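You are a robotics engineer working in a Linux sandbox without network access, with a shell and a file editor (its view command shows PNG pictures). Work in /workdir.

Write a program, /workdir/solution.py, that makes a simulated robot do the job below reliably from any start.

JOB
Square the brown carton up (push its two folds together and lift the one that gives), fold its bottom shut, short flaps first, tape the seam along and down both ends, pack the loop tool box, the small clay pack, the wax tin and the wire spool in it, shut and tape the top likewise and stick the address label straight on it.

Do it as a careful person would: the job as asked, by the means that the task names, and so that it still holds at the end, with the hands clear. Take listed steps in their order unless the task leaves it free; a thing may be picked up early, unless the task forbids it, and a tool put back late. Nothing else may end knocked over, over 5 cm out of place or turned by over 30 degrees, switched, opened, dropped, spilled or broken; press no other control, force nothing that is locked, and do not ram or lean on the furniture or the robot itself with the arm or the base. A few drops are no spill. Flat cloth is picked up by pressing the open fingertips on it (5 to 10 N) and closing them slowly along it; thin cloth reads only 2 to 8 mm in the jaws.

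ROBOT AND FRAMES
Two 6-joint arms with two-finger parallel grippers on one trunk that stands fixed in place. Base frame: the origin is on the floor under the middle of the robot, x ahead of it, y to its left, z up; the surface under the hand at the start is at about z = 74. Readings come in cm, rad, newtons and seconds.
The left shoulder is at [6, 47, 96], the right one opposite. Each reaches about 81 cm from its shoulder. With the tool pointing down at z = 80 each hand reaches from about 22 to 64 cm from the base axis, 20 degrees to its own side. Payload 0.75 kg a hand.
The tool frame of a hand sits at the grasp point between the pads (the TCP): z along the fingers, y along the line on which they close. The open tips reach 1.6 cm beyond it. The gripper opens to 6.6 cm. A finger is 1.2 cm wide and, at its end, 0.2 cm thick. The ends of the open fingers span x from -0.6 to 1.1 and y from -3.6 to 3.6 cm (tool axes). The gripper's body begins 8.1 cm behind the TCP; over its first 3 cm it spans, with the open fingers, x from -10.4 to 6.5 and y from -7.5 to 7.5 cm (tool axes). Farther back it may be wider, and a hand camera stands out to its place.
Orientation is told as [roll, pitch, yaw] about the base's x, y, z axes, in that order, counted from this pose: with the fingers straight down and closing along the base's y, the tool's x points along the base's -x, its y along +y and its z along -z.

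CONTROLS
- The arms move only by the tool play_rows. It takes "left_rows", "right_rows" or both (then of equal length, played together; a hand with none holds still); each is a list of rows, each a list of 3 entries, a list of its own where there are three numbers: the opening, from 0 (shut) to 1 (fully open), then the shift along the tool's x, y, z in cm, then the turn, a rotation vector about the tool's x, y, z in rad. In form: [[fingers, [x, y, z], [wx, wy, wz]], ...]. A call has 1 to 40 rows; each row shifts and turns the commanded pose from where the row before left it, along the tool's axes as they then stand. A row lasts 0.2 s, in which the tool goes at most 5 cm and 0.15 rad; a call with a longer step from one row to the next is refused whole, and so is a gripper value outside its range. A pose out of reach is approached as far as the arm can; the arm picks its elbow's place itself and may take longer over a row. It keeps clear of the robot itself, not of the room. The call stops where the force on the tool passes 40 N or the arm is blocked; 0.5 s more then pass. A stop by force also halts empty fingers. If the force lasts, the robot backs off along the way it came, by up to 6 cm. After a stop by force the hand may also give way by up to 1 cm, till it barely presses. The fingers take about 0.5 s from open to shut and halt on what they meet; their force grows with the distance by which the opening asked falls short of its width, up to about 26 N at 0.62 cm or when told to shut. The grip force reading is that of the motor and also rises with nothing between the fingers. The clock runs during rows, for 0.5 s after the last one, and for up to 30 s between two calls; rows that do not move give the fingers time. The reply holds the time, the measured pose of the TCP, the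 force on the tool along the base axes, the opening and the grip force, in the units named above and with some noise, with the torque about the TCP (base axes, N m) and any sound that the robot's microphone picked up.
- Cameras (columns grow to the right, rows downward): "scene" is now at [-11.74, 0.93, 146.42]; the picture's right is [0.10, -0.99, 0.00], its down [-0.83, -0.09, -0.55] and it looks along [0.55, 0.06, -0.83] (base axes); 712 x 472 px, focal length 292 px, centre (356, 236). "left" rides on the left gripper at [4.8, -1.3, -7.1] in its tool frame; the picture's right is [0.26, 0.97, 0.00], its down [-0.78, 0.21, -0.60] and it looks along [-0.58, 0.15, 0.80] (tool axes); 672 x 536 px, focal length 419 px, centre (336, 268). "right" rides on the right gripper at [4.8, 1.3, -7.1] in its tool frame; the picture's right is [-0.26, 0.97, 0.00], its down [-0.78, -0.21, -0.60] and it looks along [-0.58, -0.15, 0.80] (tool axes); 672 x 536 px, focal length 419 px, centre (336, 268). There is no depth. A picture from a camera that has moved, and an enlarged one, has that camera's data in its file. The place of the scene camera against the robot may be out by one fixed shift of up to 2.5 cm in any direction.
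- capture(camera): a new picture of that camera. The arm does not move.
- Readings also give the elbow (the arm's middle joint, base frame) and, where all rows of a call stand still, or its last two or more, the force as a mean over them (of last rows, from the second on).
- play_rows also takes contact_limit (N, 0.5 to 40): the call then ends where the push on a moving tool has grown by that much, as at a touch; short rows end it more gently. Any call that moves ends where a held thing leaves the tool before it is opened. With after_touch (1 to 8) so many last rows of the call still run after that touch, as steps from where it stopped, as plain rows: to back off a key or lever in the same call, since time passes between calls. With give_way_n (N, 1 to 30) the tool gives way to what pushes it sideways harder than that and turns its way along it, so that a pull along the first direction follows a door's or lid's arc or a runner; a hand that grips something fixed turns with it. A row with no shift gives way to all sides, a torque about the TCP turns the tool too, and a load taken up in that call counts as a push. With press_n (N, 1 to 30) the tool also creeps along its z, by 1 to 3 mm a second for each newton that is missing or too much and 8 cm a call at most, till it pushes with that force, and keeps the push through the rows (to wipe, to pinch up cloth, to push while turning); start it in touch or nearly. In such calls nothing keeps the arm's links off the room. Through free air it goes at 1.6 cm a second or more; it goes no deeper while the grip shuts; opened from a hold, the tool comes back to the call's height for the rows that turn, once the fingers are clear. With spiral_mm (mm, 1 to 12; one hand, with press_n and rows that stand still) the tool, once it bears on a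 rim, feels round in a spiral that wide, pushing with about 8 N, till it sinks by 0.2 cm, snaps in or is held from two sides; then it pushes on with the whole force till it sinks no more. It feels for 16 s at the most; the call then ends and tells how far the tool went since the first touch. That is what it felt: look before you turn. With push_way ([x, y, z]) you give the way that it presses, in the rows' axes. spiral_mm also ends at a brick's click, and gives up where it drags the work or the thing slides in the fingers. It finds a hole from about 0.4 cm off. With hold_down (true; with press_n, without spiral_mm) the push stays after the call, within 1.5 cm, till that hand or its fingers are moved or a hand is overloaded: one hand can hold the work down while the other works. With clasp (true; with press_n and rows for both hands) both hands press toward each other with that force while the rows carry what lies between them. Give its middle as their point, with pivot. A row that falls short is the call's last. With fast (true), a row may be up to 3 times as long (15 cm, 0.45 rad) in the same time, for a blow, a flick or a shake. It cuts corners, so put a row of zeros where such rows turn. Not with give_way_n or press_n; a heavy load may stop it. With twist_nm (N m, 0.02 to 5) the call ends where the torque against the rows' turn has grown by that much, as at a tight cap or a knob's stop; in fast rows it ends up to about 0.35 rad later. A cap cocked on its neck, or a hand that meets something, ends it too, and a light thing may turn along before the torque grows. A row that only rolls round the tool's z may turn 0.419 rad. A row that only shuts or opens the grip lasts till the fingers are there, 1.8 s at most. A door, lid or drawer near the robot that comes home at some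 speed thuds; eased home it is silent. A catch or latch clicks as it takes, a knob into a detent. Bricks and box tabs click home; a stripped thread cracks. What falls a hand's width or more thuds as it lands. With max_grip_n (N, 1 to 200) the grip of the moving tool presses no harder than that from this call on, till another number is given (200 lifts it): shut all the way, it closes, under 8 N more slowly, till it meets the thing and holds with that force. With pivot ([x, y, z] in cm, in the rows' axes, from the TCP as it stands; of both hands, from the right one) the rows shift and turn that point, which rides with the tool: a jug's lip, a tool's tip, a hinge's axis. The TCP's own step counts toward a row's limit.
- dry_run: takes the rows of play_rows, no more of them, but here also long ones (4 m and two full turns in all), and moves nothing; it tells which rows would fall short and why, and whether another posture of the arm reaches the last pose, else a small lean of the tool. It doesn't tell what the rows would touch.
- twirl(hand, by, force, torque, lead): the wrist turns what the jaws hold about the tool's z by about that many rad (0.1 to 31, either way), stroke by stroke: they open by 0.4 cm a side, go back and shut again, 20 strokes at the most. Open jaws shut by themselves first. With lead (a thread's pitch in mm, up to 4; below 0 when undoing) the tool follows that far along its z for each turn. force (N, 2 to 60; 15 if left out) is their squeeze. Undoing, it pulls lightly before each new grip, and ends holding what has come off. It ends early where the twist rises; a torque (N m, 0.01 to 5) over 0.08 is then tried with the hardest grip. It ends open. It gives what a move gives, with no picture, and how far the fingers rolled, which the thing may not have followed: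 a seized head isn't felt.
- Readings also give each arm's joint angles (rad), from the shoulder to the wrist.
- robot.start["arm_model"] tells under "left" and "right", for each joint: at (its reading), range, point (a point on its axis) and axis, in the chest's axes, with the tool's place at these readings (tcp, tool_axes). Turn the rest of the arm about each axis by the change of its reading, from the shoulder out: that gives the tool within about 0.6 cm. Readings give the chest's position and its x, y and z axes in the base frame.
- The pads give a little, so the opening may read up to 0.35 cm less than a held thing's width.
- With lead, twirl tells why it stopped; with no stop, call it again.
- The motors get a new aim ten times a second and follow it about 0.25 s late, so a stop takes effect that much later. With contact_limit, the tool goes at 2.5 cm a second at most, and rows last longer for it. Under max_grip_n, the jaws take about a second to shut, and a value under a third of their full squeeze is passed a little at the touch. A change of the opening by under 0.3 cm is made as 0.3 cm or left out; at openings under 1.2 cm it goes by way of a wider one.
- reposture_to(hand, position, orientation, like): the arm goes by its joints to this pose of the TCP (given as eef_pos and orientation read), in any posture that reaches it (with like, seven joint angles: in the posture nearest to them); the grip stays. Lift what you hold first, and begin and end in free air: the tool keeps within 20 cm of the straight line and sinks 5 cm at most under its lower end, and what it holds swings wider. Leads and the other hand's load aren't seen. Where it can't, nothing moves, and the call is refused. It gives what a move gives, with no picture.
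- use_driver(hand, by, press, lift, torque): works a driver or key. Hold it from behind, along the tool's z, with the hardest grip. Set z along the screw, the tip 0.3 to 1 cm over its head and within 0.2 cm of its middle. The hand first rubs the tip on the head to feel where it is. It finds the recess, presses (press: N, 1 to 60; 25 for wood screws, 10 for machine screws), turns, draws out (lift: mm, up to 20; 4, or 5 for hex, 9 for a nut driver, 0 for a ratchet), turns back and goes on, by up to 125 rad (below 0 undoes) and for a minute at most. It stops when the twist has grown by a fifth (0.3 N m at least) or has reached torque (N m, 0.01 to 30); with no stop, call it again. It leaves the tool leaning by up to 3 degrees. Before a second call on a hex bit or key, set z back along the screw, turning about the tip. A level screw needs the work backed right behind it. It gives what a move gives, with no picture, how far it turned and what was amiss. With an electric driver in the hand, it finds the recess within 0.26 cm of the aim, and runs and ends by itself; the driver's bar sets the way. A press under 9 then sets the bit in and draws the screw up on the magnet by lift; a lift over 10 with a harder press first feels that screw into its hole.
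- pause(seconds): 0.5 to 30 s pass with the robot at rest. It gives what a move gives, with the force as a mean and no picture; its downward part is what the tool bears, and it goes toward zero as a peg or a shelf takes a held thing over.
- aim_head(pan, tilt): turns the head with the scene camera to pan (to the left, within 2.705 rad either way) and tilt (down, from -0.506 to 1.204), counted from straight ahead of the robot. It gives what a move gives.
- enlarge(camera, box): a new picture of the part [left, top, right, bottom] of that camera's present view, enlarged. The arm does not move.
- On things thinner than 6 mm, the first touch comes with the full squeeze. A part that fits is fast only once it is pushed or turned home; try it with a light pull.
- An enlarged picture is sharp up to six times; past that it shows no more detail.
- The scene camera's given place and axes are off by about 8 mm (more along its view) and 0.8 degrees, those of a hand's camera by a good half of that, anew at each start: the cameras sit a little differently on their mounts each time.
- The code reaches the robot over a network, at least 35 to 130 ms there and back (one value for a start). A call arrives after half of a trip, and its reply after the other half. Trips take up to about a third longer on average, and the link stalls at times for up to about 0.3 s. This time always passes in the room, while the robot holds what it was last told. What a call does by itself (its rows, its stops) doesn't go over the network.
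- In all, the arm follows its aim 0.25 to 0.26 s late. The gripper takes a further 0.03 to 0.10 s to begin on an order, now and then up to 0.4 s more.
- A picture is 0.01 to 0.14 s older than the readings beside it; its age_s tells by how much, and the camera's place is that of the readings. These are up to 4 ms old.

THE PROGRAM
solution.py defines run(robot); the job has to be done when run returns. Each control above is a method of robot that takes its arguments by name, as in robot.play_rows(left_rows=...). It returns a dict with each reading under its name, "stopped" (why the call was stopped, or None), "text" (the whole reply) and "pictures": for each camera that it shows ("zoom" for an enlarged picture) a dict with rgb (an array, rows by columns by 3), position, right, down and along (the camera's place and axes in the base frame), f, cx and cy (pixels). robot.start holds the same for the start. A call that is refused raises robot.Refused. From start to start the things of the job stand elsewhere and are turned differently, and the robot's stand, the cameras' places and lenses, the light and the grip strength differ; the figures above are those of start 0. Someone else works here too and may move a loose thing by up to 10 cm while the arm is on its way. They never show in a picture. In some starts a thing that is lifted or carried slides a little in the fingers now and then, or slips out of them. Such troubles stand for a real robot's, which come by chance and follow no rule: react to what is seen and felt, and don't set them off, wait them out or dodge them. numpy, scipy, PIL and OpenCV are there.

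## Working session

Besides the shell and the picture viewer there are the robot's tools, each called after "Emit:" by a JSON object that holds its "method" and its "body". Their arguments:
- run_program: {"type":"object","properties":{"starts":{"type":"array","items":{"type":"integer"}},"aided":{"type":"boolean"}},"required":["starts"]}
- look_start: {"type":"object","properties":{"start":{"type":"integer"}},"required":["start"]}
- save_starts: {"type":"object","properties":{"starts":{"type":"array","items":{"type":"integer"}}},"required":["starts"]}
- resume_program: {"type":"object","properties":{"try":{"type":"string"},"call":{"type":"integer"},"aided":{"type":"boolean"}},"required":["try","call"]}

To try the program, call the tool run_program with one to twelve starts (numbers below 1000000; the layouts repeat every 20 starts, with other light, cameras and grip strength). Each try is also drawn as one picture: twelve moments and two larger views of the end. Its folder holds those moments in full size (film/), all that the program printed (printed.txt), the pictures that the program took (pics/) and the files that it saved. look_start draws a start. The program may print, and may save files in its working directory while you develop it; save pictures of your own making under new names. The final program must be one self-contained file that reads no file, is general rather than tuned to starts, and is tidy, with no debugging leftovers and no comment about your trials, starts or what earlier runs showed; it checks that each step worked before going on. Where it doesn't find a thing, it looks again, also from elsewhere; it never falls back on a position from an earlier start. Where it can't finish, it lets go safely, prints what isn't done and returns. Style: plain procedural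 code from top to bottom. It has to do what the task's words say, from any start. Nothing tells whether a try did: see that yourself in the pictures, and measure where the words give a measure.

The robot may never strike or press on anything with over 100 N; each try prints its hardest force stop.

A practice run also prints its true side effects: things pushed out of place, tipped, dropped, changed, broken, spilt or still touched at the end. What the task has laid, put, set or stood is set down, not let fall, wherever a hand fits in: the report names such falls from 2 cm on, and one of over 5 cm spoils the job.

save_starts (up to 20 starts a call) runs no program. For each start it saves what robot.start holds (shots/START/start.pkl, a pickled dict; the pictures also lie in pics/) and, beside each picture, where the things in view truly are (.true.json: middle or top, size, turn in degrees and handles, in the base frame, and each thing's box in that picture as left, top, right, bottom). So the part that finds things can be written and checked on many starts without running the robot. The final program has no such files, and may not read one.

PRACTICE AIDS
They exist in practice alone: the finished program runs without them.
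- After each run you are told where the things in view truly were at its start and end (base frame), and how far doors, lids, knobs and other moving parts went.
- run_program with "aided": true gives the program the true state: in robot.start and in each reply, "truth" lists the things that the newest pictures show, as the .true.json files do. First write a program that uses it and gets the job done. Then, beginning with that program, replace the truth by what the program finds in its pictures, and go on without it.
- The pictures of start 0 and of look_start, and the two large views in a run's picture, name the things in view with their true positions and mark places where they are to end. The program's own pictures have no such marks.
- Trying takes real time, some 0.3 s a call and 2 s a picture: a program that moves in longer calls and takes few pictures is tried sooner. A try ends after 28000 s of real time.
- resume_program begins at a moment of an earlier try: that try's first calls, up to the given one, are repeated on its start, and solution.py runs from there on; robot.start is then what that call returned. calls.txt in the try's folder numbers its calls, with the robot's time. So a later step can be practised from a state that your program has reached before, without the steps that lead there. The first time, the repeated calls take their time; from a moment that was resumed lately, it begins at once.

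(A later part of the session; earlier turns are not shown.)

```bash
cd /workdir; cat dev/motion.py
```

```text
import re
from contextlib import suppress
from functools import partial
from itertools import product

import cv2
import numpy as np
from scipy.ndimage import map_coordinates
from scipy.optimize import least_squares
from scipy.spatial.transform import Rotation as Rot

HANDS = ('left', 'right')
TABLE = 74.0
UP = np.array([0.0, 0.0, 1.0])
DOWN = np.diag([-1.0, 1.0, -1.0])
SHOULDER = {'left': np.array([6.0, 47.0, 96.0]), 'right': np.array([6.0, -47.0, 96.0])}
PARK = {'left': np.array([25.0, 55.0, 110.0]), 'right': np.array([25.0, -55.0, 110.0])}
SIGN = {'left': -1, 'right': 1}
Q_LOW = np.array([-3.054, -1.815, 0.035, -3.054, -1.8326, -3.054])
Q_HIGH = np.array([3.054, 1.2217, 3.1067, 3.054, 2.199, 3.054])
HAND_LENGTH = 19.97
TIP = np.array([0.25, 0.0, 1.56])
STIFFNESS = np.array([140.0, 290.0, 450.0, 65.0, 180.0, 20.0])
SAG = np.radians([0.0, 0.19, 0.075, 0.55, 0.25, 0.0])
FRICTION = np.radians([0.17, 0.35, 0.25, 0.26, 0.22, 0.18])
LOAD_FRICTION = np.radians([0.0, 0.085, 0.06, 0.0, 0.0, 0.0])
S = {}


class Mishap(Exception):
    """Something did not go as planned; the step may be tried again."""


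# ---------------------------------------------------------------- geometry

def first(row):
    return row[0]


def vec(*v):
    return np.array(v, float)


def unit(v):
    return np.asarray(v, float) / np.linalg.norm(v)


def turn(v):
    return Rot.from_rotvec(np.asarray(v, float)).as_matrix()


def rotvec(R):
    return Rot.from_matrix(R).as_rotvec()


def cos_sin(degrees):
    return np.cos(np.radians(degrees)), np.sin(np.radians(degrees))


def rx(degrees):
    c, s = cos_sin(degrees)
    return np.array([[1, 0, 0], [0, c, -s], [0, s, c]])


def ry(degrees):
    c, s = cos_sin(degrees)
    return np.array([[c, 0, s], [0, 1, 0], [-s, 0, c]])


def rz(degrees):
    c, s = cos_sin(degrees)
    return np.array([[c, -s, 0], [s, c, 0], [0, 0, 1]])


def axes(z, x=None, y=None):
    """The rotation with the given z axis whose x (or y) axis is nearest to the given one."""
    z = unit(z)
    if x is None:
        x = np.cross(y, z)
    x = unit(np.asarray(x, float) - z * np.dot(x, z))
    return np.stack([x, np.cross(z, x), z], 1)


# ---------------------------------------------------------------- the arms

def links(hand, q):
    """Joint axes, elbow, wrist and the tool's axes."""
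    s, d = SIGN[hand], np.degrees(q)
    upper = rz(s * d[0]) @ ry(d[1])
    fore = upper @ ry(d[2])
    rolled = fore @ rz(s * d[3])
    R = rolled @ ry(d[4]) @ rz(s * d[5])
    elbow = SHOULDER[hand] + upper @ vec(6, 0, 30)
    hinges = np.array([s * UP, upper[:, 1], upper[:, 1], s * fore[:, 2], rolled[:, 1], s * R[:, 2]])
    return hinges, elbow, elbow + 30 * fore[:, 2], R


def fk(hand, q):
    _, _, wrist, R = links(hand, q)
    return wrist + HAND_LENGTH * R[:, 2], R


def ik(hand, p, R, flip=1):
    """Joint angles for a pose, with the wrist bent to the side given by flip."""
    s = SIGN[hand]
    w = np.asarray(p) - HAND_LENGTH * R[:, 2] - SHOULDER[hand]
    upper, kink = np.hypot(6, 30), np.arctan2(6, 30)
    c = np.clip((w @ w - upper ** 2 - 900) / (60 * upper), -1, 1)
    bend = np.arccos(c)
    q0 = np.arctan2(w[1], w[0])
    q1 = np.arctan2(np.hypot(w[0], w[1]), w[2]) - np.arctan2(30 * np.sin(bend), upper + 30 * c) - kink
    M = (rz(np.degrees(q0)) @ ry(np.degrees(q1 + bend + kink))).T @ R
    return vec(s * q0, q1, bend + kink, s * np.arctan2(flip * M[1, 2], flip * M[0, 2]),
               flip * np.arccos(np.clip(M[2, 2], -1, 1)), s * np.arctan2(flip * M[2, 1], -flip * M[2, 0]))


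def slack(q):
    """How far a posture is from the joints' ends, the stretched arm and the straight wrist."""
    return min((q - Q_LOW).min(), (Q_HIGH - q).min(), q[2] - 0.45, abs(q[4]) - 0.15, 2.0 - q[4])


def ease(hand, path, flip=1):
    """The least slack along a path; below zero also where the wrist would have to spin round."""
    q = np.array([ik(hand, *point[:2], flip) for point in path])
    return min(min(slack(a) for a in q), 1 - np.abs(np.diff(q, axis=0)).max(initial=0))


def leverage(hand, q, point):
    """Rows: the torque in N m at each joint for 1 N at the point."""
    hinges, elbow, wrist, _ = links(hand, q)
    roots = np.array([SHOULDER[hand], SHOULDER[hand], elbow, elbow, wrist, wrist])
    return np.cross(hinges, point - roots) / 100


def weight(hand, q):
    """The torque of the arm's own weight at each joint."""
    _, elbow, wrist, R = links(hand, q)
    parts = ((2, 7.8, 0.35 * SHOULDER[hand] + 0.65 * elbow), (3, 2.9, 0.6 * elbow + 0.4 * wrist),
             (4, 3.9, 0.2 * elbow + 0.8 * wrist), (6, 7.8, wrist + R @ vec(-1, 0, 9)))
    return -sum(load * leverage(hand, q, centre)[:, 2] * (np.arange(6) < last) for last, load, centre in parts)


def note(reply):
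    S['read'].update({key: value for key, value in reply.items() if key != 'pictures'})
    return reply


def read_pose(hand):
    r = S['read']
    return np.array(r[hand + '_eef_pos']), Rot.from_euler('xyz', r[hand + '_orientation']).as_matrix() @ DOWN


def read_joints(hand):
    return np.delete(S['read'][hand + '_joint angles'], 2)


def joints(hand):
    return read_joints(hand) + S[hand]['offset']


def pose(hand):
    return fk(hand, joints(hand))


def tip(hand):
    p, R = pose(hand)
    return p + R @ TIP


def width(hand):
    return S['read'][hand + '_width']


def begin(robot):
    S.clear()
    S.update(read={}, heard=[], things={}, stance='lying')
    note(robot.start)
    for hand in HANDS:
        S[hand] = dict(offset=np.zeros(6), mount=np.zeros(6), grip=1.0)
        hold(hand, None)
        anchor(robot, hand)
        rest(hand)


def hold(hand, name, least=0):
    """Notes what a hand holds, and the width under which it has been lost."""
    S[hand].update(holds=name, least=least, load=None, contact=TIP)


def rest(hand):
    """Takes the place where the arm stands for its aim."""
    arm = S[hand]
    arm.update(aim=pose(hand), q=joints(hand), way=np.zeros(6), trim=np.zeros(6), push=np.zeros(3), strain=np.zeros(6),
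               goal=(*arm['sent'], arm['grip']))


def command(hand, q):
    """The pose to ask for so that the soft, rubbing joints come to rest at q, bearing their load and pushing as wanted."""
    arm = S[hand]
    p, R = fk(hand, q)
    strain = leverage(hand, q, p + R @ arm['contact']) @ arm['push'] / STIFFNESS
    if arm['load'] is not None:
        strain += arm['load'][0] * leverage(hand, q, p + R @ arm['load'][1])[:, 2] / STIFFNESS
    arm.update(way=np.clip(arm['way'] + (q - arm['q'] + strain - arm['strain']) / 0.004, -1, 1), q=q, strain=strain)
    torque = weight(hand, q)
    lead = arm['way'] * (FRICTION + LOAD_FRICTION * np.abs(torque)) - SAG * torque + strain + arm['trim']
    return fk(hand, q - arm['offset'] + lead)


def rebend(robot, hand, p, R, flip):
    """Goes to a pose high in free air, with the wrist bent to the given side."""
    arm, q = S[hand], ik(hand, p, R, flip) - S[hand]['offset']
    arm['sent'] = fk(hand, q)
    note(robot.reposture_to(hand=hand, position=arm['sent'][0].tolist(), like=np.insert(q, 2, 0).tolist(),
                            orientation=Rot.from_matrix(arm['sent'][1] @ DOWN.T).as_euler('xyz').tolist()))
    rest(hand)


def swing(robot, hand, p, R):
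    """Goes to a pose by the joints, through free air, never below the straight line."""
    arm = S[hand]
    start, goal = arm['q'], ik(hand, p, R, np.sign(arm['q'][4]))
    low, path = arm['aim'][0][2], []
    for t in np.linspace(0, 1, 2 + int(np.abs((goal - start) * vec(2, 2, 1.5, 1, 1, 1)).max() / 0.12))[1:]:
        place, facing = fk(hand, start + (goal - start) * t)
        place[2] = max(place[2], low + (p[2] - low) * t)
        path.append((place, facing))
    arm['trim'] = np.zeros(6)
    play(robot, {hand: path})


def park(robot, *hands):
    for hand in hands:
        if S[hand]['q'][4] < 0:
            rebend(robot, hand, PARK[hand], DOWN, 1)
        swing(robot, hand, PARK[hand], DOWN)


def line(a, b, step=2.0, angle=0.1, count=None):
    w = rotvec(a[1].T @ b[1])
    if count is None:
        count = int(max(1, np.ceil(np.linalg.norm(b[0] - a[0]) / step), np.ceil(np.linalg.norm(w) / angle)))
    return [(a[0] + (b[0] - a[0]) * t, a[1] @ turn(w * t)) for t in np.arange(1, count + 1) / count]


def play(robot, paths, **options):
    """Leads the hands along lists of poses, in step with each other; a pose may carry an opening and a push."""
    hands, goals = tuple(paths) if options else HANDS, []
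    for k in range(max(len(path) for path in paths.values())):
        for hand, path in paths.items():
            arm, point = S[hand], path[min(k, len(path) - 1)]
            arm.update(zip(('aim', 'grip', 'push'), (point[:2], *point[2:])))
            arm['goal'] = (*command(hand, ik(hand, *arm['aim'], np.sign(arm['q'][4]))), float(np.clip(arm['grip'], 0, 1)))
        goals.append({hand: S[hand]['goal'] for hand in hands})
    while goals:
        goals = goals[send(robot, goals, **options):]
        for hand in HANDS:
            if width(hand) < S[hand]['least']:
                lost = S[hand]['holds']
                hold(hand, None)
                raise Mishap(f'the {lost} is not in the {hand} hand')


def send(robot, goals, **options):
    """Plays as many goals as fit into one call and tells how many were reached."""
    trail, reached = {hand: [S[hand]['sent']] for hand in goals[0]}, []
    for k, goal in enumerate(goals):
        pieces = max(len(line(trail[hand][-1], goal[hand], 4.8, 0.145)) for hand in trail)
        reached += [k] * (pieces - 1) + [k + 1]
        for hand in trail:
            trail[hand] += [(p, R, goal[hand][2]) for p, R in line(trail[hand][-1], goal[hand], count=pieces)]
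    rows = {hand + '_rows': [[b[2], (a[1].T @ (b[0] - a[0])).tolist(), rotvec(a[1].T @ b[1]).tolist()]
                             for a, b in zip(poses, poses[1:41])] for hand, poses in trail.items()}
    reply = note(robot.play_rows(**rows, **options))
    why, last = reply['stopped'], min(40, len(reached))
    S['heard'] += re.findall(r'\w+', ' '.join(re.findall(r'heard:(.*)', reply['text'])))
    for hand in trail:
        S[hand]['sent'] = read_pose(hand) if why else trail[hand][last][:2]
    if why:
        row = re.search(r'row (\d+)', why)
        if not (row and 'left the tool' in why):
            raise Mishap(why)
        return min(reached[min(int(row[1]), last) - 1], len(goals) - 1)
    for hand in re.findall(r'(left|right) hand out of reach', reply['text']):
        anchor(robot, hand)
        if hand in trail and np.linalg.norm(S[hand]['sent'][0] - trail[hand][last][0]) > 3.5:
            raise Mishap(f'a pose is out of reach of the {hand} hand')
    return reached[last - 1]


def anchor(robot, hand):
    """Makes the commanded pose known again by sending the arm to where it stands."""
    r, S[hand]['sent'] = S['read'], read_pose(hand)
    try:
        note(robot.reposture_to(hand=hand, position=list(r[hand + '_eef_pos']), orientation=list(r[hand + '_orientation']),
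                                like=list(r[hand + '_joint angles'])))
    except robot.Refused:
        pass


def move(robot, hand, p, R=None, step=2.0):
    play(robot, {hand: line(S[hand]['aim'], (p, S[hand]['aim'][1] if R is None else R), step)})


def shift(robot, hand, d, step=2.0):
    move(robot, hand, S[hand]['aim'][0] + d, step=step)


def grip(robot, hand, opening, rows=2, **options):
    S[hand]['grip'] = opening
    play(robot, {hand: [S[hand]['aim']] * rows}, **options)


def press(robot, hand, push, rows=6):
    """Changes the force with which a hand pushes where it stands."""
    arm = S[hand]
    play(robot, {hand: [(*arm['aim'], arm['grip'], f) for f in np.linspace(arm['push'], push, rows + 1)[1:]]})


def settle(robot, *hands, within=0.15, times=3):
    """Trims the commands till the hands stand at their aims."""
    for _ in range(times):
        off = [h for h in hands if within < np.linalg.norm(pose(h)[0] - S[h]['aim'][0]) < 4]
        if not off:
            break
        for hand in off:
            arm = S[hand]
            error = arm['q'] - joints(hand)
            worth = np.abs(error) > 0.0015
            arm['way'] = np.where(worth, np.sign(error), arm['way'])
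            arm['trim'] = arm['trim'] + error * worth
        play(robot, {hand: [S[hand]['aim']] * 2 for hand in off})
```

```bash
cd /workdir; cat dev/job.py
```

```text
from vision import *

SIDE = {'left': 1, 'right': -1}
LEFT = vec(0, 1, 0)
ABEAM = rz(8) @ LEFT
AJAR, HOLD, SEAM = 0.12, 18, 22.7
LONG_FLAP = {'left': NEAR, 'right': FAR}
BODY = (((-2.5, 2.5), (-7.5, 7.5), (-11, -7.8)), ((-10.4, -2), (-2.3, 2.3), (-13, -7.5)), ((2, 6.5), (-3, 3), (-11, -7.3)),
        ((-2.5, 2.5), (-3, 3), (-20, -11)))


# ---------------------------------------------------------------- poses and small moves

def lattice(*ranges, spacing=2.5):
    return np.stack(np.meshgrid(*[np.linspace(a, b, 1 + int(np.ceil((b - a) / spacing))) for a, b in ranges]), -1).reshape(-1, 3)


BODY_POINTS = np.vstack([lattice(*part) for part in BODY])


def hull(p, R, opening):
    """Points all over a hand."""
    fingers = [(0.25 + x * (0.85 + 0.05 * k), side * (3.3 * opening + y * (0.3 + 0.2 * k)), 1.56 - k)
               for k in range(0, 9, 2) for x in (-1, 1) for side in (-1, 1) for y in (0, 1)]
    return p + np.vstack([BODY_POINTS, fingers]) @ R.T


def placed(points, place):
    return points @ rz(place[2]).T + vec(*place[:2], TABLE)


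def at(point, R, *opening):
    """The pose that puts the fingertips at a point."""
    return (point - R @ TIP, R, *opening)


def leaning(toward, degrees, x):
    """The tool pointing down, with its wrist leant toward a side."""
    c, s = cos_sin(degrees)
    return axes(-s * np.asarray(toward) - c * UP, x=x)


def through(keys, count=5):
    """Points on the straight lines from key to key."""
    return [point for a, b in zip(keys, keys[1:]) for point in np.linspace(a, b, count + 1)[1:]]


def approach(robot, hand, p, R, opening, by):
    """Comes to a pose from a point a little off it."""
    S[hand]['grip'] = opening
    swing(robot, hand, p + by, R)
    move(robot, hand, p, step=1.5)
    settle(robot, hand)


def withdraw(robot, hand, back, up):
    shift(robot, hand, up * UP - back * S[hand]['aim'][1][:, 2])


def let_go(robot, hand):
    hold(hand, None)
    grip(robot, hand, 0.5, 3)
    withdraw(robot, hand, 7, 1)


def pinch_flap(robot, hand):
    hold(hand, 'flap', 0.1)
    grip(robot, hand, 0, 4)
    DEBUG(None, 'width', hand)
    if width(hand) > 0.75:
        raise Mishap(f'the {hand} hand has more than a flap in it')


# ---------------------------------------------------------------- looking round
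# A box is the middle of the carton's upper hinges, the direction along its seam to the left and that across it, away from the robot.

def look_for(robot, name, find, places):
    """Seeks a thing round each of some places (x, y, radius): from the head, then from a hand held high near by."""
    park(robot, *HANDS)
    for x, y, radius in places:
        if find(close_up(robot, vec(x, y, TABLE + 2), radius + 6), (x, y), radius):
            return
    for x, y, radius in places:
        hand = 'left' if y > -12 else 'right'
        swing(robot, hand, vec(np.clip(x - 18, 24, 40), y + 4 * SIDE[hand], 108), DOWN)
        shot = take(robot, hand)
        park(robot, hand)
        if find(shot, (x, y), radius):
            return
    raise Mishap(f'the {name} was not found')


def box_at(place):
    u = rz(place[YAW]) @ LEFT
    return vec(place[X], place[Y], TABLE + WALL + (FLAP if S['stance'] == 'on flaps' else 0.2)), u, np.cross(u, UP)


def find_carton(shot, shifts, free):
    """Fits the carton, starting at some shifts from where it was, with the named flaps at any angle."""
    fits = [fit_carton(shot, S['carton'] + np.r_[shift, np.zeros(6)], S['stance'], (X, Y, YAW, SKEW, *free)) for shift in shifts]
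    state, edges, brown = max(fits, key=lambda fit: fit[1] + 0.3 * fit[2])
    DEBUG(None, 'carton', state, edges, brown, shot)
    found = edges > 0.4 and brown > 0.5 and np.linalg.norm((state - S['carton'])[:2]) < 20
    if found:
        S['carton'], S['things']['carton'] = state, (*state[:3], 23, 23, 0, 17.5)
    return found


def glance_at_carton(robot, *free):
    """Looks for the carton where it was, with the hands as they stand."""
    standing = S['stance'] == 'on flaps'
    return find_carton(close_up(robot, vec(*S['carton'][:2], TABLE + 9 + 6 * standing), 19 + 2 * standing), [(0, 0)], free)


def look_at_carton(robot, *free):
    park(robot, *HANDS)
    if not glance_at_carton(robot, *free):
        look_for(robot, 'carton', lambda shot, *_: find_carton(shot, [(0, 0), *6 * CORNERS], free), [(*S['carton'][:2] + vec(6, 0), 26)])
    return box_at(S['carton'])


def check_carton(robot, *free):
    if not glance_at_carton(robot, *free):
        raise Mishap('the carton is not as it should be')
    return box_at(S['carton'])


# ---------------------------------------------------------------- shutting an end

ALL_FLAPS = (NEAR, FAR, LEFT_END, RIGHT_END)


def on_long_flap(hand, box, along, angle, tilt=None, gap=0):
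    """The pose with the jaws astride a long flap: the near one for the left hand, the far one for the right.

    Angles count inward from upright; with a gap, the inner finger lies on the flap."""
    (c, u, w), k = box, SIDE[hand]
    flap, tool = (np.array(cos_sin(a)) @ [UP, k * w] for a in (angle, angle if tilt is None else tilt))
    R = axes(-np.array(cos_sin(30 if hand == 'left' else 48)) @ [tool, k * u], x=u)
    point = c - k * HALF_WIDTH * w + along * k * u + (4.5 + 0.3 * gap) * flap
    return at(point - gap / 2 * R[:, 1] * np.sign(k * w @ R[:, 1]), R, gap / 6.6)


def pinch_long_flaps(robot, along, *hands):
    box = box_at(S['carton'])
    for hand in hands:
        p, R, _ = on_long_flap(hand, box, along, S['carton'][LONG_FLAP[hand]])
        approach(robot, hand, p, R, 0.6, -8 * R[:, 2])
        pinch_flap(robot, hand)


def bend_long_flaps(robot, place, along, angle):
    """Pinches both long flaps, carries the carton to a place by them, bends them alike and eases them back."""
    pinch_long_flaps(robot, along, *HANDS)
    start, goal = {hand: S['carton'][LONG_FLAP[hand]] for hand in HANDS}, box_at(place)
    boxes = [box_at(S['carton'][:3] + t * (place - S['carton'][:3])) + np.outer((min(1, 4 * t, 4 - 4 * t), 0, 0), 0.7 * UP)
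             for t in np.linspace(0, 1, 13)[1:]]
    S['carton'][:LEFT_END] = *place, 0, 0.4 * angle, 0.4 * angle
    play(robot, {hand: [on_long_flap(hand, box, along, start[hand]) for box in boxes] for hand in HANDS})
    keys = [(angle, angle, 0)] if angle > -30 else [(-28, -28, 0), (-30, -28, 3.5), (angle, -28, 3.5)]
    play(robot, {hand: [on_long_flap(hand, goal, along, *key) for key in through([(start[hand], start[hand], 0)] + keys, 12)]
                 for hand in HANDS})
    note(robot.pause(seconds=4))
    keys = [keys[-1], (0.45 * angle, 0.45 * angle, keys[-1][2])]
    play(robot, {hand: [on_long_flap(hand, goal, along, *key) for key in through(keys, 8)] for hand in HANDS})


def over_short_hinge(hand, box, inward, height, lean, gap):
    """The pose that puts the inner fingertip at a place measured from the hinge of the hand's short flap."""
    (c, u, w), k = box, SIDE[hand]
    R = leaning(k * u, max(lean, 22 * (hand == 'right')), k * w)
    point = c + k * (HALF_LENGTH - inward) * u + (height - 0.4) * UP - (3.2 if hand == 'left' else 5) * w
    return at(point + gap / 2 * R[:, 1] * np.sign(k * u @ R[:, 1]), R, gap / 6.6)


def nip_short_flap(robot, hand, box):
    """Pushes a short flap in next to the near wall, then nips it against its wall so that it will stay level."""
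    keys = [(-2.4, 5.8, 25, 6.6), (0, 5.9, 25, 6.6), (3.5, 5, 25, 6.6), (5.4, 2.9, 18, 6.6), (5.5, -0.9, 14, 6.6),
            (4.7, -2.1, 14, 5.8), (3.2, -2.8, 14, 4.2), (1.3, -2.8, 14, 1.35)]
    approach(robot, hand, *over_short_hinge(hand, box, *keys[0]), 6 * UP + SIDE[hand] * box[1])
    for i, j in ((0, 2), (2, 4), (4, 6), (6, 7)):
        play(robot, {hand: [over_short_hinge(hand, box, *key) for key in through(keys[i:j + 1])]})
        DEBUG(robot, f'nip {j}', hand, quiet=j != 6)


def fold_short_flaps(robot):
    """With the long flaps flared and the near one held, folds the right short flap; that hand then holds the carton for the left one."""
    box = look_at_carton(robot, *ALL_FLAPS)
    if S['stance'] == 'on bottom' and S['carton'][[NEAR, FAR]].max() < -8:
        pinch_long_flaps(robot, 4.5, 'left')
        play(robot, {'left': [on_long_flap('left', box, 4.5, angle) for angle in np.linspace(S['carton'][NEAR], -32, 6)]})
    else:
        bend_long_flaps(robot, S['station'], 4.5, -28)
        let_go(robot, 'right')
        box = box_at(S['station'])
    nip_short_flap(robot, 'right', box)
    let_go(robot, 'left')
    park(robot, 'left')
    S['carton'][RIGHT_END] = 150
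    box = check_carton(robot)
    nip_short_flap(robot, 'left', box)
    note(robot.pause(seconds=10))
    keys = [(1.3, -2.8, 14, 1.35), (3, -2, 14, 4.2), (3, 2, 14, 4.6), (1, 9, 14, 4.6)]
    play(robot, {hand: [over_short_hinge(hand, box, *key) for key in through(keys)] for hand in HANDS})
    S['carton'][LEFT_END:] = 85
    look_at_carton(robot, *ALL_FLAPS)
    return S['carton'][LEFT_END:].min() > 76


def press_long_flaps(robot, box):
    """Pushes both half-shut long flaps down at once, so that the carton stays where it is, and no harder than they need."""
    c, u, w = box

    def arc(hand, angle, push):
        k, (cos, sin) = SIDE[hand], cos_sin(angle)
        r = np.interp(angle, [0, 90], [6.2, 5.2])
        point = c - k * (HALF_WIDTH - r * sin + cos) * w + (r * cos + 0.6 * sin) * UP
        return *at(point, leaning(k * ABEAM, 40, -k * ABEAM)), AJAR, push * (k * cos * w - sin * UP)

    for hand in HANDS:
        approach(robot, hand, *arc(hand, 8, 0)[:3], 6 * UP - 3 * SIDE[hand] * w)
    play(robot, {hand: [arc(hand, *key) for key in through([(8, 0), (45, 3), (70, 4.5), (92, 5)], 8)] for hand in HANDS})
    note(robot.pause(seconds=6))
    play(robot, {hand: [arc(hand, *key) for key in through([(92, 5), (60, 0), (30, 0)])] for hand in HANDS})
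    for hand in HANDS:
        withdraw(robot, hand, 5, 4)


def fold_long_flaps(robot):
    """Creases the long flaps till they rest so far shut that one hand can hold both down."""
    box = look_at_carton(robot, NEAR, FAR)
    if S['carton'][[NEAR, FAR]].min() < 14:
        bend_long_flaps(robot, S['station'], 6.5, 50)
        for hand in HANDS:
            let_go(robot, hand)
        box = look_at_carton(robot, NEAR, FAR)
    press_long_flaps(robot, box)
    S['carton'][[NEAR, FAR]] = 52
    look_at_carton(robot, NEAR, FAR)
    return S['carton'][[NEAR, FAR]].min() > 38


# ---------------------------------------------------------------- moving the shut carton

def clasp(hand, place, rolled, slant, askew, gap, push=0, lift=0):
    """The pose of a hand on its end wall, for the carton rolled toward the robot by an angle from standing on its flaps.

    Both right fingertips bear on their wall and turn the carton; the left ones are a pivot."""
    u, k, (cos, sin) = rz(place[2]) @ LEFT, SIDE[hand], cos_sin(rolled)
    opening, side = np.array([(sin, -cos), (cos, sin)]) @ [np.cross(u, UP), UP]
    middle = vec(*place[:2], TABLE + 8.7 * abs(cos) + 7.85 * sin + lift) - (3.7 if slant else 1.1) * opening + 2.8 * side
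    x = -np.array(cos_sin(slant)) @ [opening, side]
    R = leaning(ABEAM, 48, -ABEAM) if hand == 'left' else axes(u - np.radians(askew) * side - 0.1 * x[2] * x, x=x)
    return *at(middle + k * (SEAM / 2 + gap + 0.55 * (k > 0)) * u, R), 1 if k < 0 else AJAR, -k * push * u


def carry_by_ends(robot, angle):
    """Clasps the carton by its ends and takes it to the station, close above the table, rolling it by an angle on the way."""
    start = {'on flaps': 0, 'lying': 90, 'on bottom': 180}[S['stance']]
    place, goal = beyond(S['carton'], 3.9 * (start == 90)), beyond(S['station'], 3 * (start + angle == 90))
    slant, askew = 55 * (start == 0), S['carton'][SKEW] * (-1 if start == 180 else 1)

    def holding(hand, share, *key):
        return clasp(hand, place + share * (goal - place), start + share * angle, slant, askew, *key)

    for hand in HANDS:
        approach(robot, hand, *holding(hand, 0, 2)[:3], 8 * UP + SIDE[hand] * box_at(place)[1])
    for keys, count in (([(0, 2, 0, 0), (0, -0.2, 0, 0), (0, -0.2, 11, 0)], 6),
                        ([(0, -0.2, 11, 0), (0.11, -0.2, 11, 1), (0.5, -0.2, 11, 1), (0.89, -0.2, 11, 1), (1, -0.2, 11, 0)], 7),
                        ([(1, -0.2, 11, 0), (1, 0, 0, 0), (1, 2, 0, 0)], 5)):
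        play(robot, {hand: [holding(hand, *key) for key in through(keys, count)] for hand in HANDS})
        DEBUG(robot, 'clasp', *HANDS, quiet=count != 7)
    play(robot, {hand: line(S[hand]['aim'], (S[hand]['aim'][0] + 8 * UP, S[hand]['aim'][1])) for hand in HANDS})


def bring_to_station(robot, *free):
    box = look_at_carton(robot, *free)
    if (np.abs(S['carton'][:3] - S['station']) > vec(2, 1.3, 3)).any():
        carry_by_ends(robot, 0)
        S['carton'][:3] = S['station']
        box = look_at_carton(robot, *free)
    return box


def find_stance(robot, *guesses):
    """Takes the best fitting of some guesses: the stance, how far beyond the station, and the angle of the flaps."""
    park(robot, *HANDS)
    shot = close_up(robot, vec(*S['station'][:2], TABLE + 9), 24)
    fits = [(*fit_carton(shot, vec(*beyond(S['station'], ahead), 0, *[flaps] * 4), stance, (X, Y, YAW)), stance)
            for stance, ahead, flaps in guesses]
    DEBUG(robot, 'note', 'stances', [100 * (fit[1] + 0.3 * fit[2]) for fit in fits])
    S['carton'], _, _, S['stance'] = max(fits, key=lambda fit: fit[1] + 0.3 * fit[2])
    look_at_carton(robot)


def turn_over(robot):
    """Rolls the carton from its open flaps onto its side, and from there onto its taped bottom."""
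    find_stance(robot, ('on flaps', 0, 90), ('lying', -1, 90), ('on bottom', 0, 0))
    if S['stance'] != 'on bottom':
        carry_by_ends(robot, 90)
    return S['stance'] == 'on bottom'


# ---------------------------------------------------------------- taping
# The gun's axes: x up its handle, y toward its roll, z across it. The hand grips the handle at a slant to them.

ROLLER, ROLL, GUN_LOAD = vec(-18.5, -3.17, 0.8), vec(-8.5, 2.8, -0.7), (3.8, vec(-9.1, 1.4, -2.3))
SLANT = ry(12)


def gun_facing(yaw, pitch, lean):
    c, s = cos_sin(lean)
    return rz(yaw) @ ry(pitch) @ axes([1, 0, 0], x=[0, s, c])


def gun_rising(place):
    """The way from the gun lying on its side to the gun held upright; the table bears it till it stands on its nose."""
    handle, yaw = vec(*place[:2], TABLE + 2.3), place[2]
    path = [(handle, rz(yaw) @ DOWN)]
    for turned, pitch, lean, dx, dy in through([(-90, 90, -90, 0, 0), (-63, 50, -75, 4, -1), (-40, 20, -42, 9, -1)], 10):
        R = gun_facing(yaw + turned, pitch, lean)
        z, p = R[2], handle + rz(yaw - 5) @ vec(dx, dy, 0)
        flat = vec(z[0], z[1], 0) / (np.hypot(z[0], z[1]) + 0.02)
        p[2] = TABLE + 0.2 - min((c - r * flat - 2.7 * np.sign(z[2]) * UP) @ z for c, r in ((ROLLER - 1.5 * UP, 1.9), (ROLL, 5.3)))
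        path.append((p, R))
    return [(p, R @ SLANT) for p, R in path + [(path[-1][0] + vec(-3, 0, 14), gun_facing(-25, 5, -15))]]


def sight_gun(robot):
    """Brings the right hand over the gun, following it if it has been moved."""
    for _ in range(4):
        known, S['right']['grip'] = S['gun'], 0.8
        swing(robot, 'right', placed(vec(-7.3, 0, 17.3), known), rz(known[2]) @ DOWN)
        if not find_gun(take(robot, 'right'), S['things']['roll'][:2], 12):
            break
        if np.linalg.norm((S['gun'] - known)[:2]) < 1.5:
            return
    raise Mishap('the tape gun is not where it was')


def take_gun(robot):
    sight_gun(robot)
    if 'gun home' not in S or np.linalg.norm((S['gun'] - S['gun home'])[:2]) > 4:
        S['gun home'] = S['gun']
    (p, R), *path, upright = gun_rising(S['gun'])
    approach(robot, 'right', p + 4 * UP, R, 0.8, 8 * UP)
    move(robot, 'right', p, step=1)
    hold('right', 'tape gun', 1.6)
    S['roller'] = ROLLER
    grip(robot, 'right', 0, 4)
    if width('right') > 2.9:
        hold('right', None)
        raise Mishap('the tape gun is not held by its handle')
    play(robot, {'right': path})
    S['right'].update(load=GUN_LOAD, contact=SLANT.T @ ROLLER)
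    move(robot, 'right', *upright)


def lift_gun(robot, box):
    """Raises the gun and takes it back over the carton, where the left arm is not in its way."""
    along, _, height = roller_place(box, 0)
    keys = [(SEAM + 4.2, -4, 22), (SEAM + 5.2, 1, 10), (SEAM + 4.2, 7, 0)] if along > SEAM - 3 and height < 0 else [(along, 7.5, 0)]
    for key in (keys + [(0, 8, 0), (-8, 7, -8)]) * int(along > -6):
        move(robot, 'right', *roller_pose(box, *key)[:2], step=1.5)


def return_gun(robot):
    *path, upright = gun_rising(S['gun home'])
    move(robot, 'right', *upright)
    move(robot, 'right', *path[-1])
    S['right'].update(load=None, contact=TIP)
    play(robot, {'right': path[::-1]})
    hold('right', None)
    grip(robot, 'right', 0.8, 3)
    shift(robot, 'right', 12 * UP)


def roller_pose(box, along, height, lean, ahead=0, down=0, twist=0):
    """The pose that puts the roller's axis at a place measured from the seam's right end, and its push ahead and down.

    Twist is the angle by which the hand is turned ahead of the gun, whose handle levers the jaws open under load."""
    c, u, w = box
    R = axes(w, x=np.array(cos_sin(lean)) @ [UP, u]) @ ry(-4)
    return c + (along - SEAM / 2) * u + (height + 0.2) * UP - R @ S['roller'], R @ rz(twist) @ SLANT, 0, ahead * u - down * UP


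def pried():
    return np.clip(35 * (width('right') - S['handle'] - 0.03), 0, 22)


def roller_place(box, twist):
    """Where the roller is: along the seam, beside it and above it."""
    (c, u, w), (p, R) = box, pose('right')
    return np.array([u, w, UP]) @ (p + R @ SLANT.T @ rz(-twist) @ S['roller'] - c) + vec(SEAM / 2, 0, -0.2)


def roll_on(robot, box, keys, count=5):
    """Leads the roller from key to key, offset by what the soft arm has been straying."""
    drift = S['drift'] @ [box[1], box[2], UP]
    play(robot, {'right': [(p + drift, *more) for p, *more in (roller_pose(box, *key) for key in through(keys, count))]})


def steer(robot, box, keys):
    """Leads the roller through the air, taking up its straying at each key."""
    for a, b in zip(keys, keys[1:]):
        roll_on(robot, box, [a, b])
        S['drift'] = np.clip(S['drift'] + 0.7 * (vec(b[0], 0, b[1]) - roller_place(box, 0)), -2.5, 2.5)
    DEBUG(robot, 'tape', vec(*b))


def roll(robot, box, start, end):
    """Rolls the pressed gun along the seam in short pieces that are steered by the readings."""
    stops = np.linspace(start, end, 1 + int(np.ceil((end - start) / 2.5)))
    for piece in zip(stops, stops[1:]):
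        roll_on(robot, box, [(along, 1.25, 7, 0, 13, pried()) for along in piece])
        error = vec(piece[1], 0) - roller_place(box, pried())[:2]
        S['drift'][:2] = np.clip(S['drift'][:2] + 0.6 * error, -1.5, 1.5)
        if error[0] > 3.5:
            raise Mishap('the roller has snagged')
    DEBUG(robot, 'tape', vec(end, 1.25, 7))


def hold_seam(robot, box):
    """Holds both long flaps down with the open left hand, one finger on each."""
    c, u, w = box
    R = leaning(ABEAM, 45, -ABEAM)
    path = [at(c + 6 * u + (5.3 * cos + 0.6) * UP, R, min(1, (HALF_WIDTH - 5.3 * sin - 0.2) / 3.3))
            for cos, sin in map(cos_sin, np.linspace(40, 90, 10))]
    approach(robot, 'left', *path[0], 3 * UP)
    play(robot, {'left': [(*point, -k * 0.8 * UP) for k, point in enumerate(path)]})
    press(robot, 'left', -HOLD * UP)
    if pose('left')[0][2] > path[-1][0][2] + 1.2:
        raise Mishap('the long flaps do not go down')


def hold_far_flap(robot, box):
    """Bears on the carton with the left hand, beside the seam."""
    c, u, w = box
    side = np.array(cos_sin(55)) @ [w, u]
    approach(robot, 'left', *at(c + 6.2 * w + 9.2 * u + 1.8 * UP, leaning(side, 64, side)), 0.25, 7 * UP + 3 * u)
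    shift(robot, 'left', -1.0 * UP, step=0.5)
    press(robot, 'left', -12 * UP)


def lift_left_hand(robot, way):
    press(robot, 'left', 0 * UP)
    shift(robot, 'left', 8.5 * UP + way)


def tape_right_wall(robot, box):
    """Lays tape up the right wall, takes it over the edge through the air and sets the roller down on the seam."""
    move(robot, 'right', *roller_pose(box, -3.2, -5.5, -32)[:2])
    settle(robot, 'right')
    S.update(drift=np.zeros(3), handle=width('right'), twist=600 / np.clip(S['read']['right_grasp_force'], 20, 34))
    S['right']['trim'] = np.zeros(6)
    steer(robot, box, [(-3.2, -5.5, -32), (-2.25, -4.5, -32), (-1.55, -4.5, -32)])
    S['drift'][0] = 0
    twist = S['twist'] - 5
    keys = [(-1.55, -4.5, -32, 0, 0, 0), (-1.25, -4.4, -32, 6, 0, 0.8 * twist), (-1.25, -2.1, -32, 6, 0, twist),
            (-1.25, 0, -32, 6, 0, twist), (-1.25, 3, -32, 3, 0, 15)]
    roll_on(robot, box, keys, 4)
    DEBUG(robot, 'tape', 'wall')
    S['drift'][2] = 0
    roll_on(robot, box, [keys[-1], (0, 3, -32, 0, 0, pried() / 2), (2.5, 2.8, -12, 0, 0, 0), (2.5, 2.8, 7, 0, 0, 0)])
    roll_on(robot, box, [(2.5, 2.8, 7, 0, 0, pried()), (2.5, 1.25, 7, 0, 13, pried())])
    DEBUG(robot, 'tape', 'down')


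def tape_left_wall(robot, box):
    """Takes the tape round the left edge through the air, lays it down the wall and tips the gun back onto its blade."""
    wall, lean, twist, S['drift'][0] = SEAM + 1.25, 55, -S['twist'], 0
    roll_on(robot, box, [(SEAM - 0.5, 1.25, 7, 0, 13), (SEAM + 0.3, 2, 18, 0, 0), (SEAM + 1.5, 1.6, 36, 0, 0)])
    steer(robot, box, [(SEAM + 1.5, 1.6, 36), (wall + 0.9, 0.3, 47), (wall + 0.7, -1.5, lean - 2), (wall + 0.5, -2, lean)])
    press(robot, 'left', -HOLD * UP, 3)
    keys = [(wall + 0.5, -2, lean, 0, 0, 0), (wall, -2.3, lean, -5, 0, 0.8 * twist), (wall, -3.6, lean, -5, 0, twist),
            (wall, -5.2, lean, -5, 0, twist)]
    for aside in (0, 0.6, -1.2):
        S['drift'][1] += aside
        S['heard'].clear()
        roll_on(robot, box, keys)
        DEBUG(robot, 'tape', 'wall')
        if 'rip' in S['heard'] or aside < 0:
            break
        roll_on(robot, box, [keys[-1], (wall + 0.7, -4.6, lean, 0, 0, 0), keys[0]], 6)
    roll_on(robot, box, [keys[-1], (wall + 0.1, -5.2, lean - 6, -3, 0, 0.7 * twist), (wall + 0.3, -5.2, 32, -2, 0, -8)], 8)
    DEBUG(robot, 'tape', 'cut')


def is_taped(robot):
    """Looks along the seam from the head and at each end wall from a hand."""
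    c, u, w = look_at_carton(robot)
    seen = [shows_tape(close_up(robot, c, 15), c + np.outer(np.linspace(-10, 10, 9), u) + 0.2 * UP, w)]
    for hand in HANDS:
        out = SIDE[hand] * u
        S[hand]['grip'] = 1
        swing(robot, hand, c + 21 * out + 6 * UP, leaning(out, 25, out))
        shot = take(robot, hand)
        seen.append(shows_tape(shot, c + SEAM / 2 * out - np.outer((2, 3, 4), UP), w))
        DEBUG(robot, 'picture', shot)
        park(robot, hand)
    return all(seen)


def tape_seam(robot):
    if S['attempt']:
        look_for_gun(robot)
    hold_seam(robot, bring_to_station(robot, NEAR, FAR))
    S['carton'][NEAR:] = 90
    box = check_carton(robot)
    take_gun(robot)
    tape_right_wall(robot, box)
    roll(robot, box, 2.5, 9)
    S['roller'] = ROLLER - vec(np.clip(roller_place(box, pried())[2] - 1.6, -1, 1.5), 0, 0)
    lift_left_hand(robot, 5 * box[1])
    hold_far_flap(robot, box)
    roll(robot, box, 9, SEAM - 0.5)
    tape_left_wall(robot, box)
    lift_gun(robot, box)
    lift_left_hand(robot, box[2])
    park(robot, 'left')
    return_gun(robot)
    return is_taped(robot)


def look_for_gun(robot):
    last = [(*S['things']['roll'][:2], 14)] if 'roll' in S['things'] else []
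    look_for(robot, 'tape gun', find_gun, last + [(53, -45, 13), (50, -45, 24)])


def DEBUG(robot, *a, **k): pass
```

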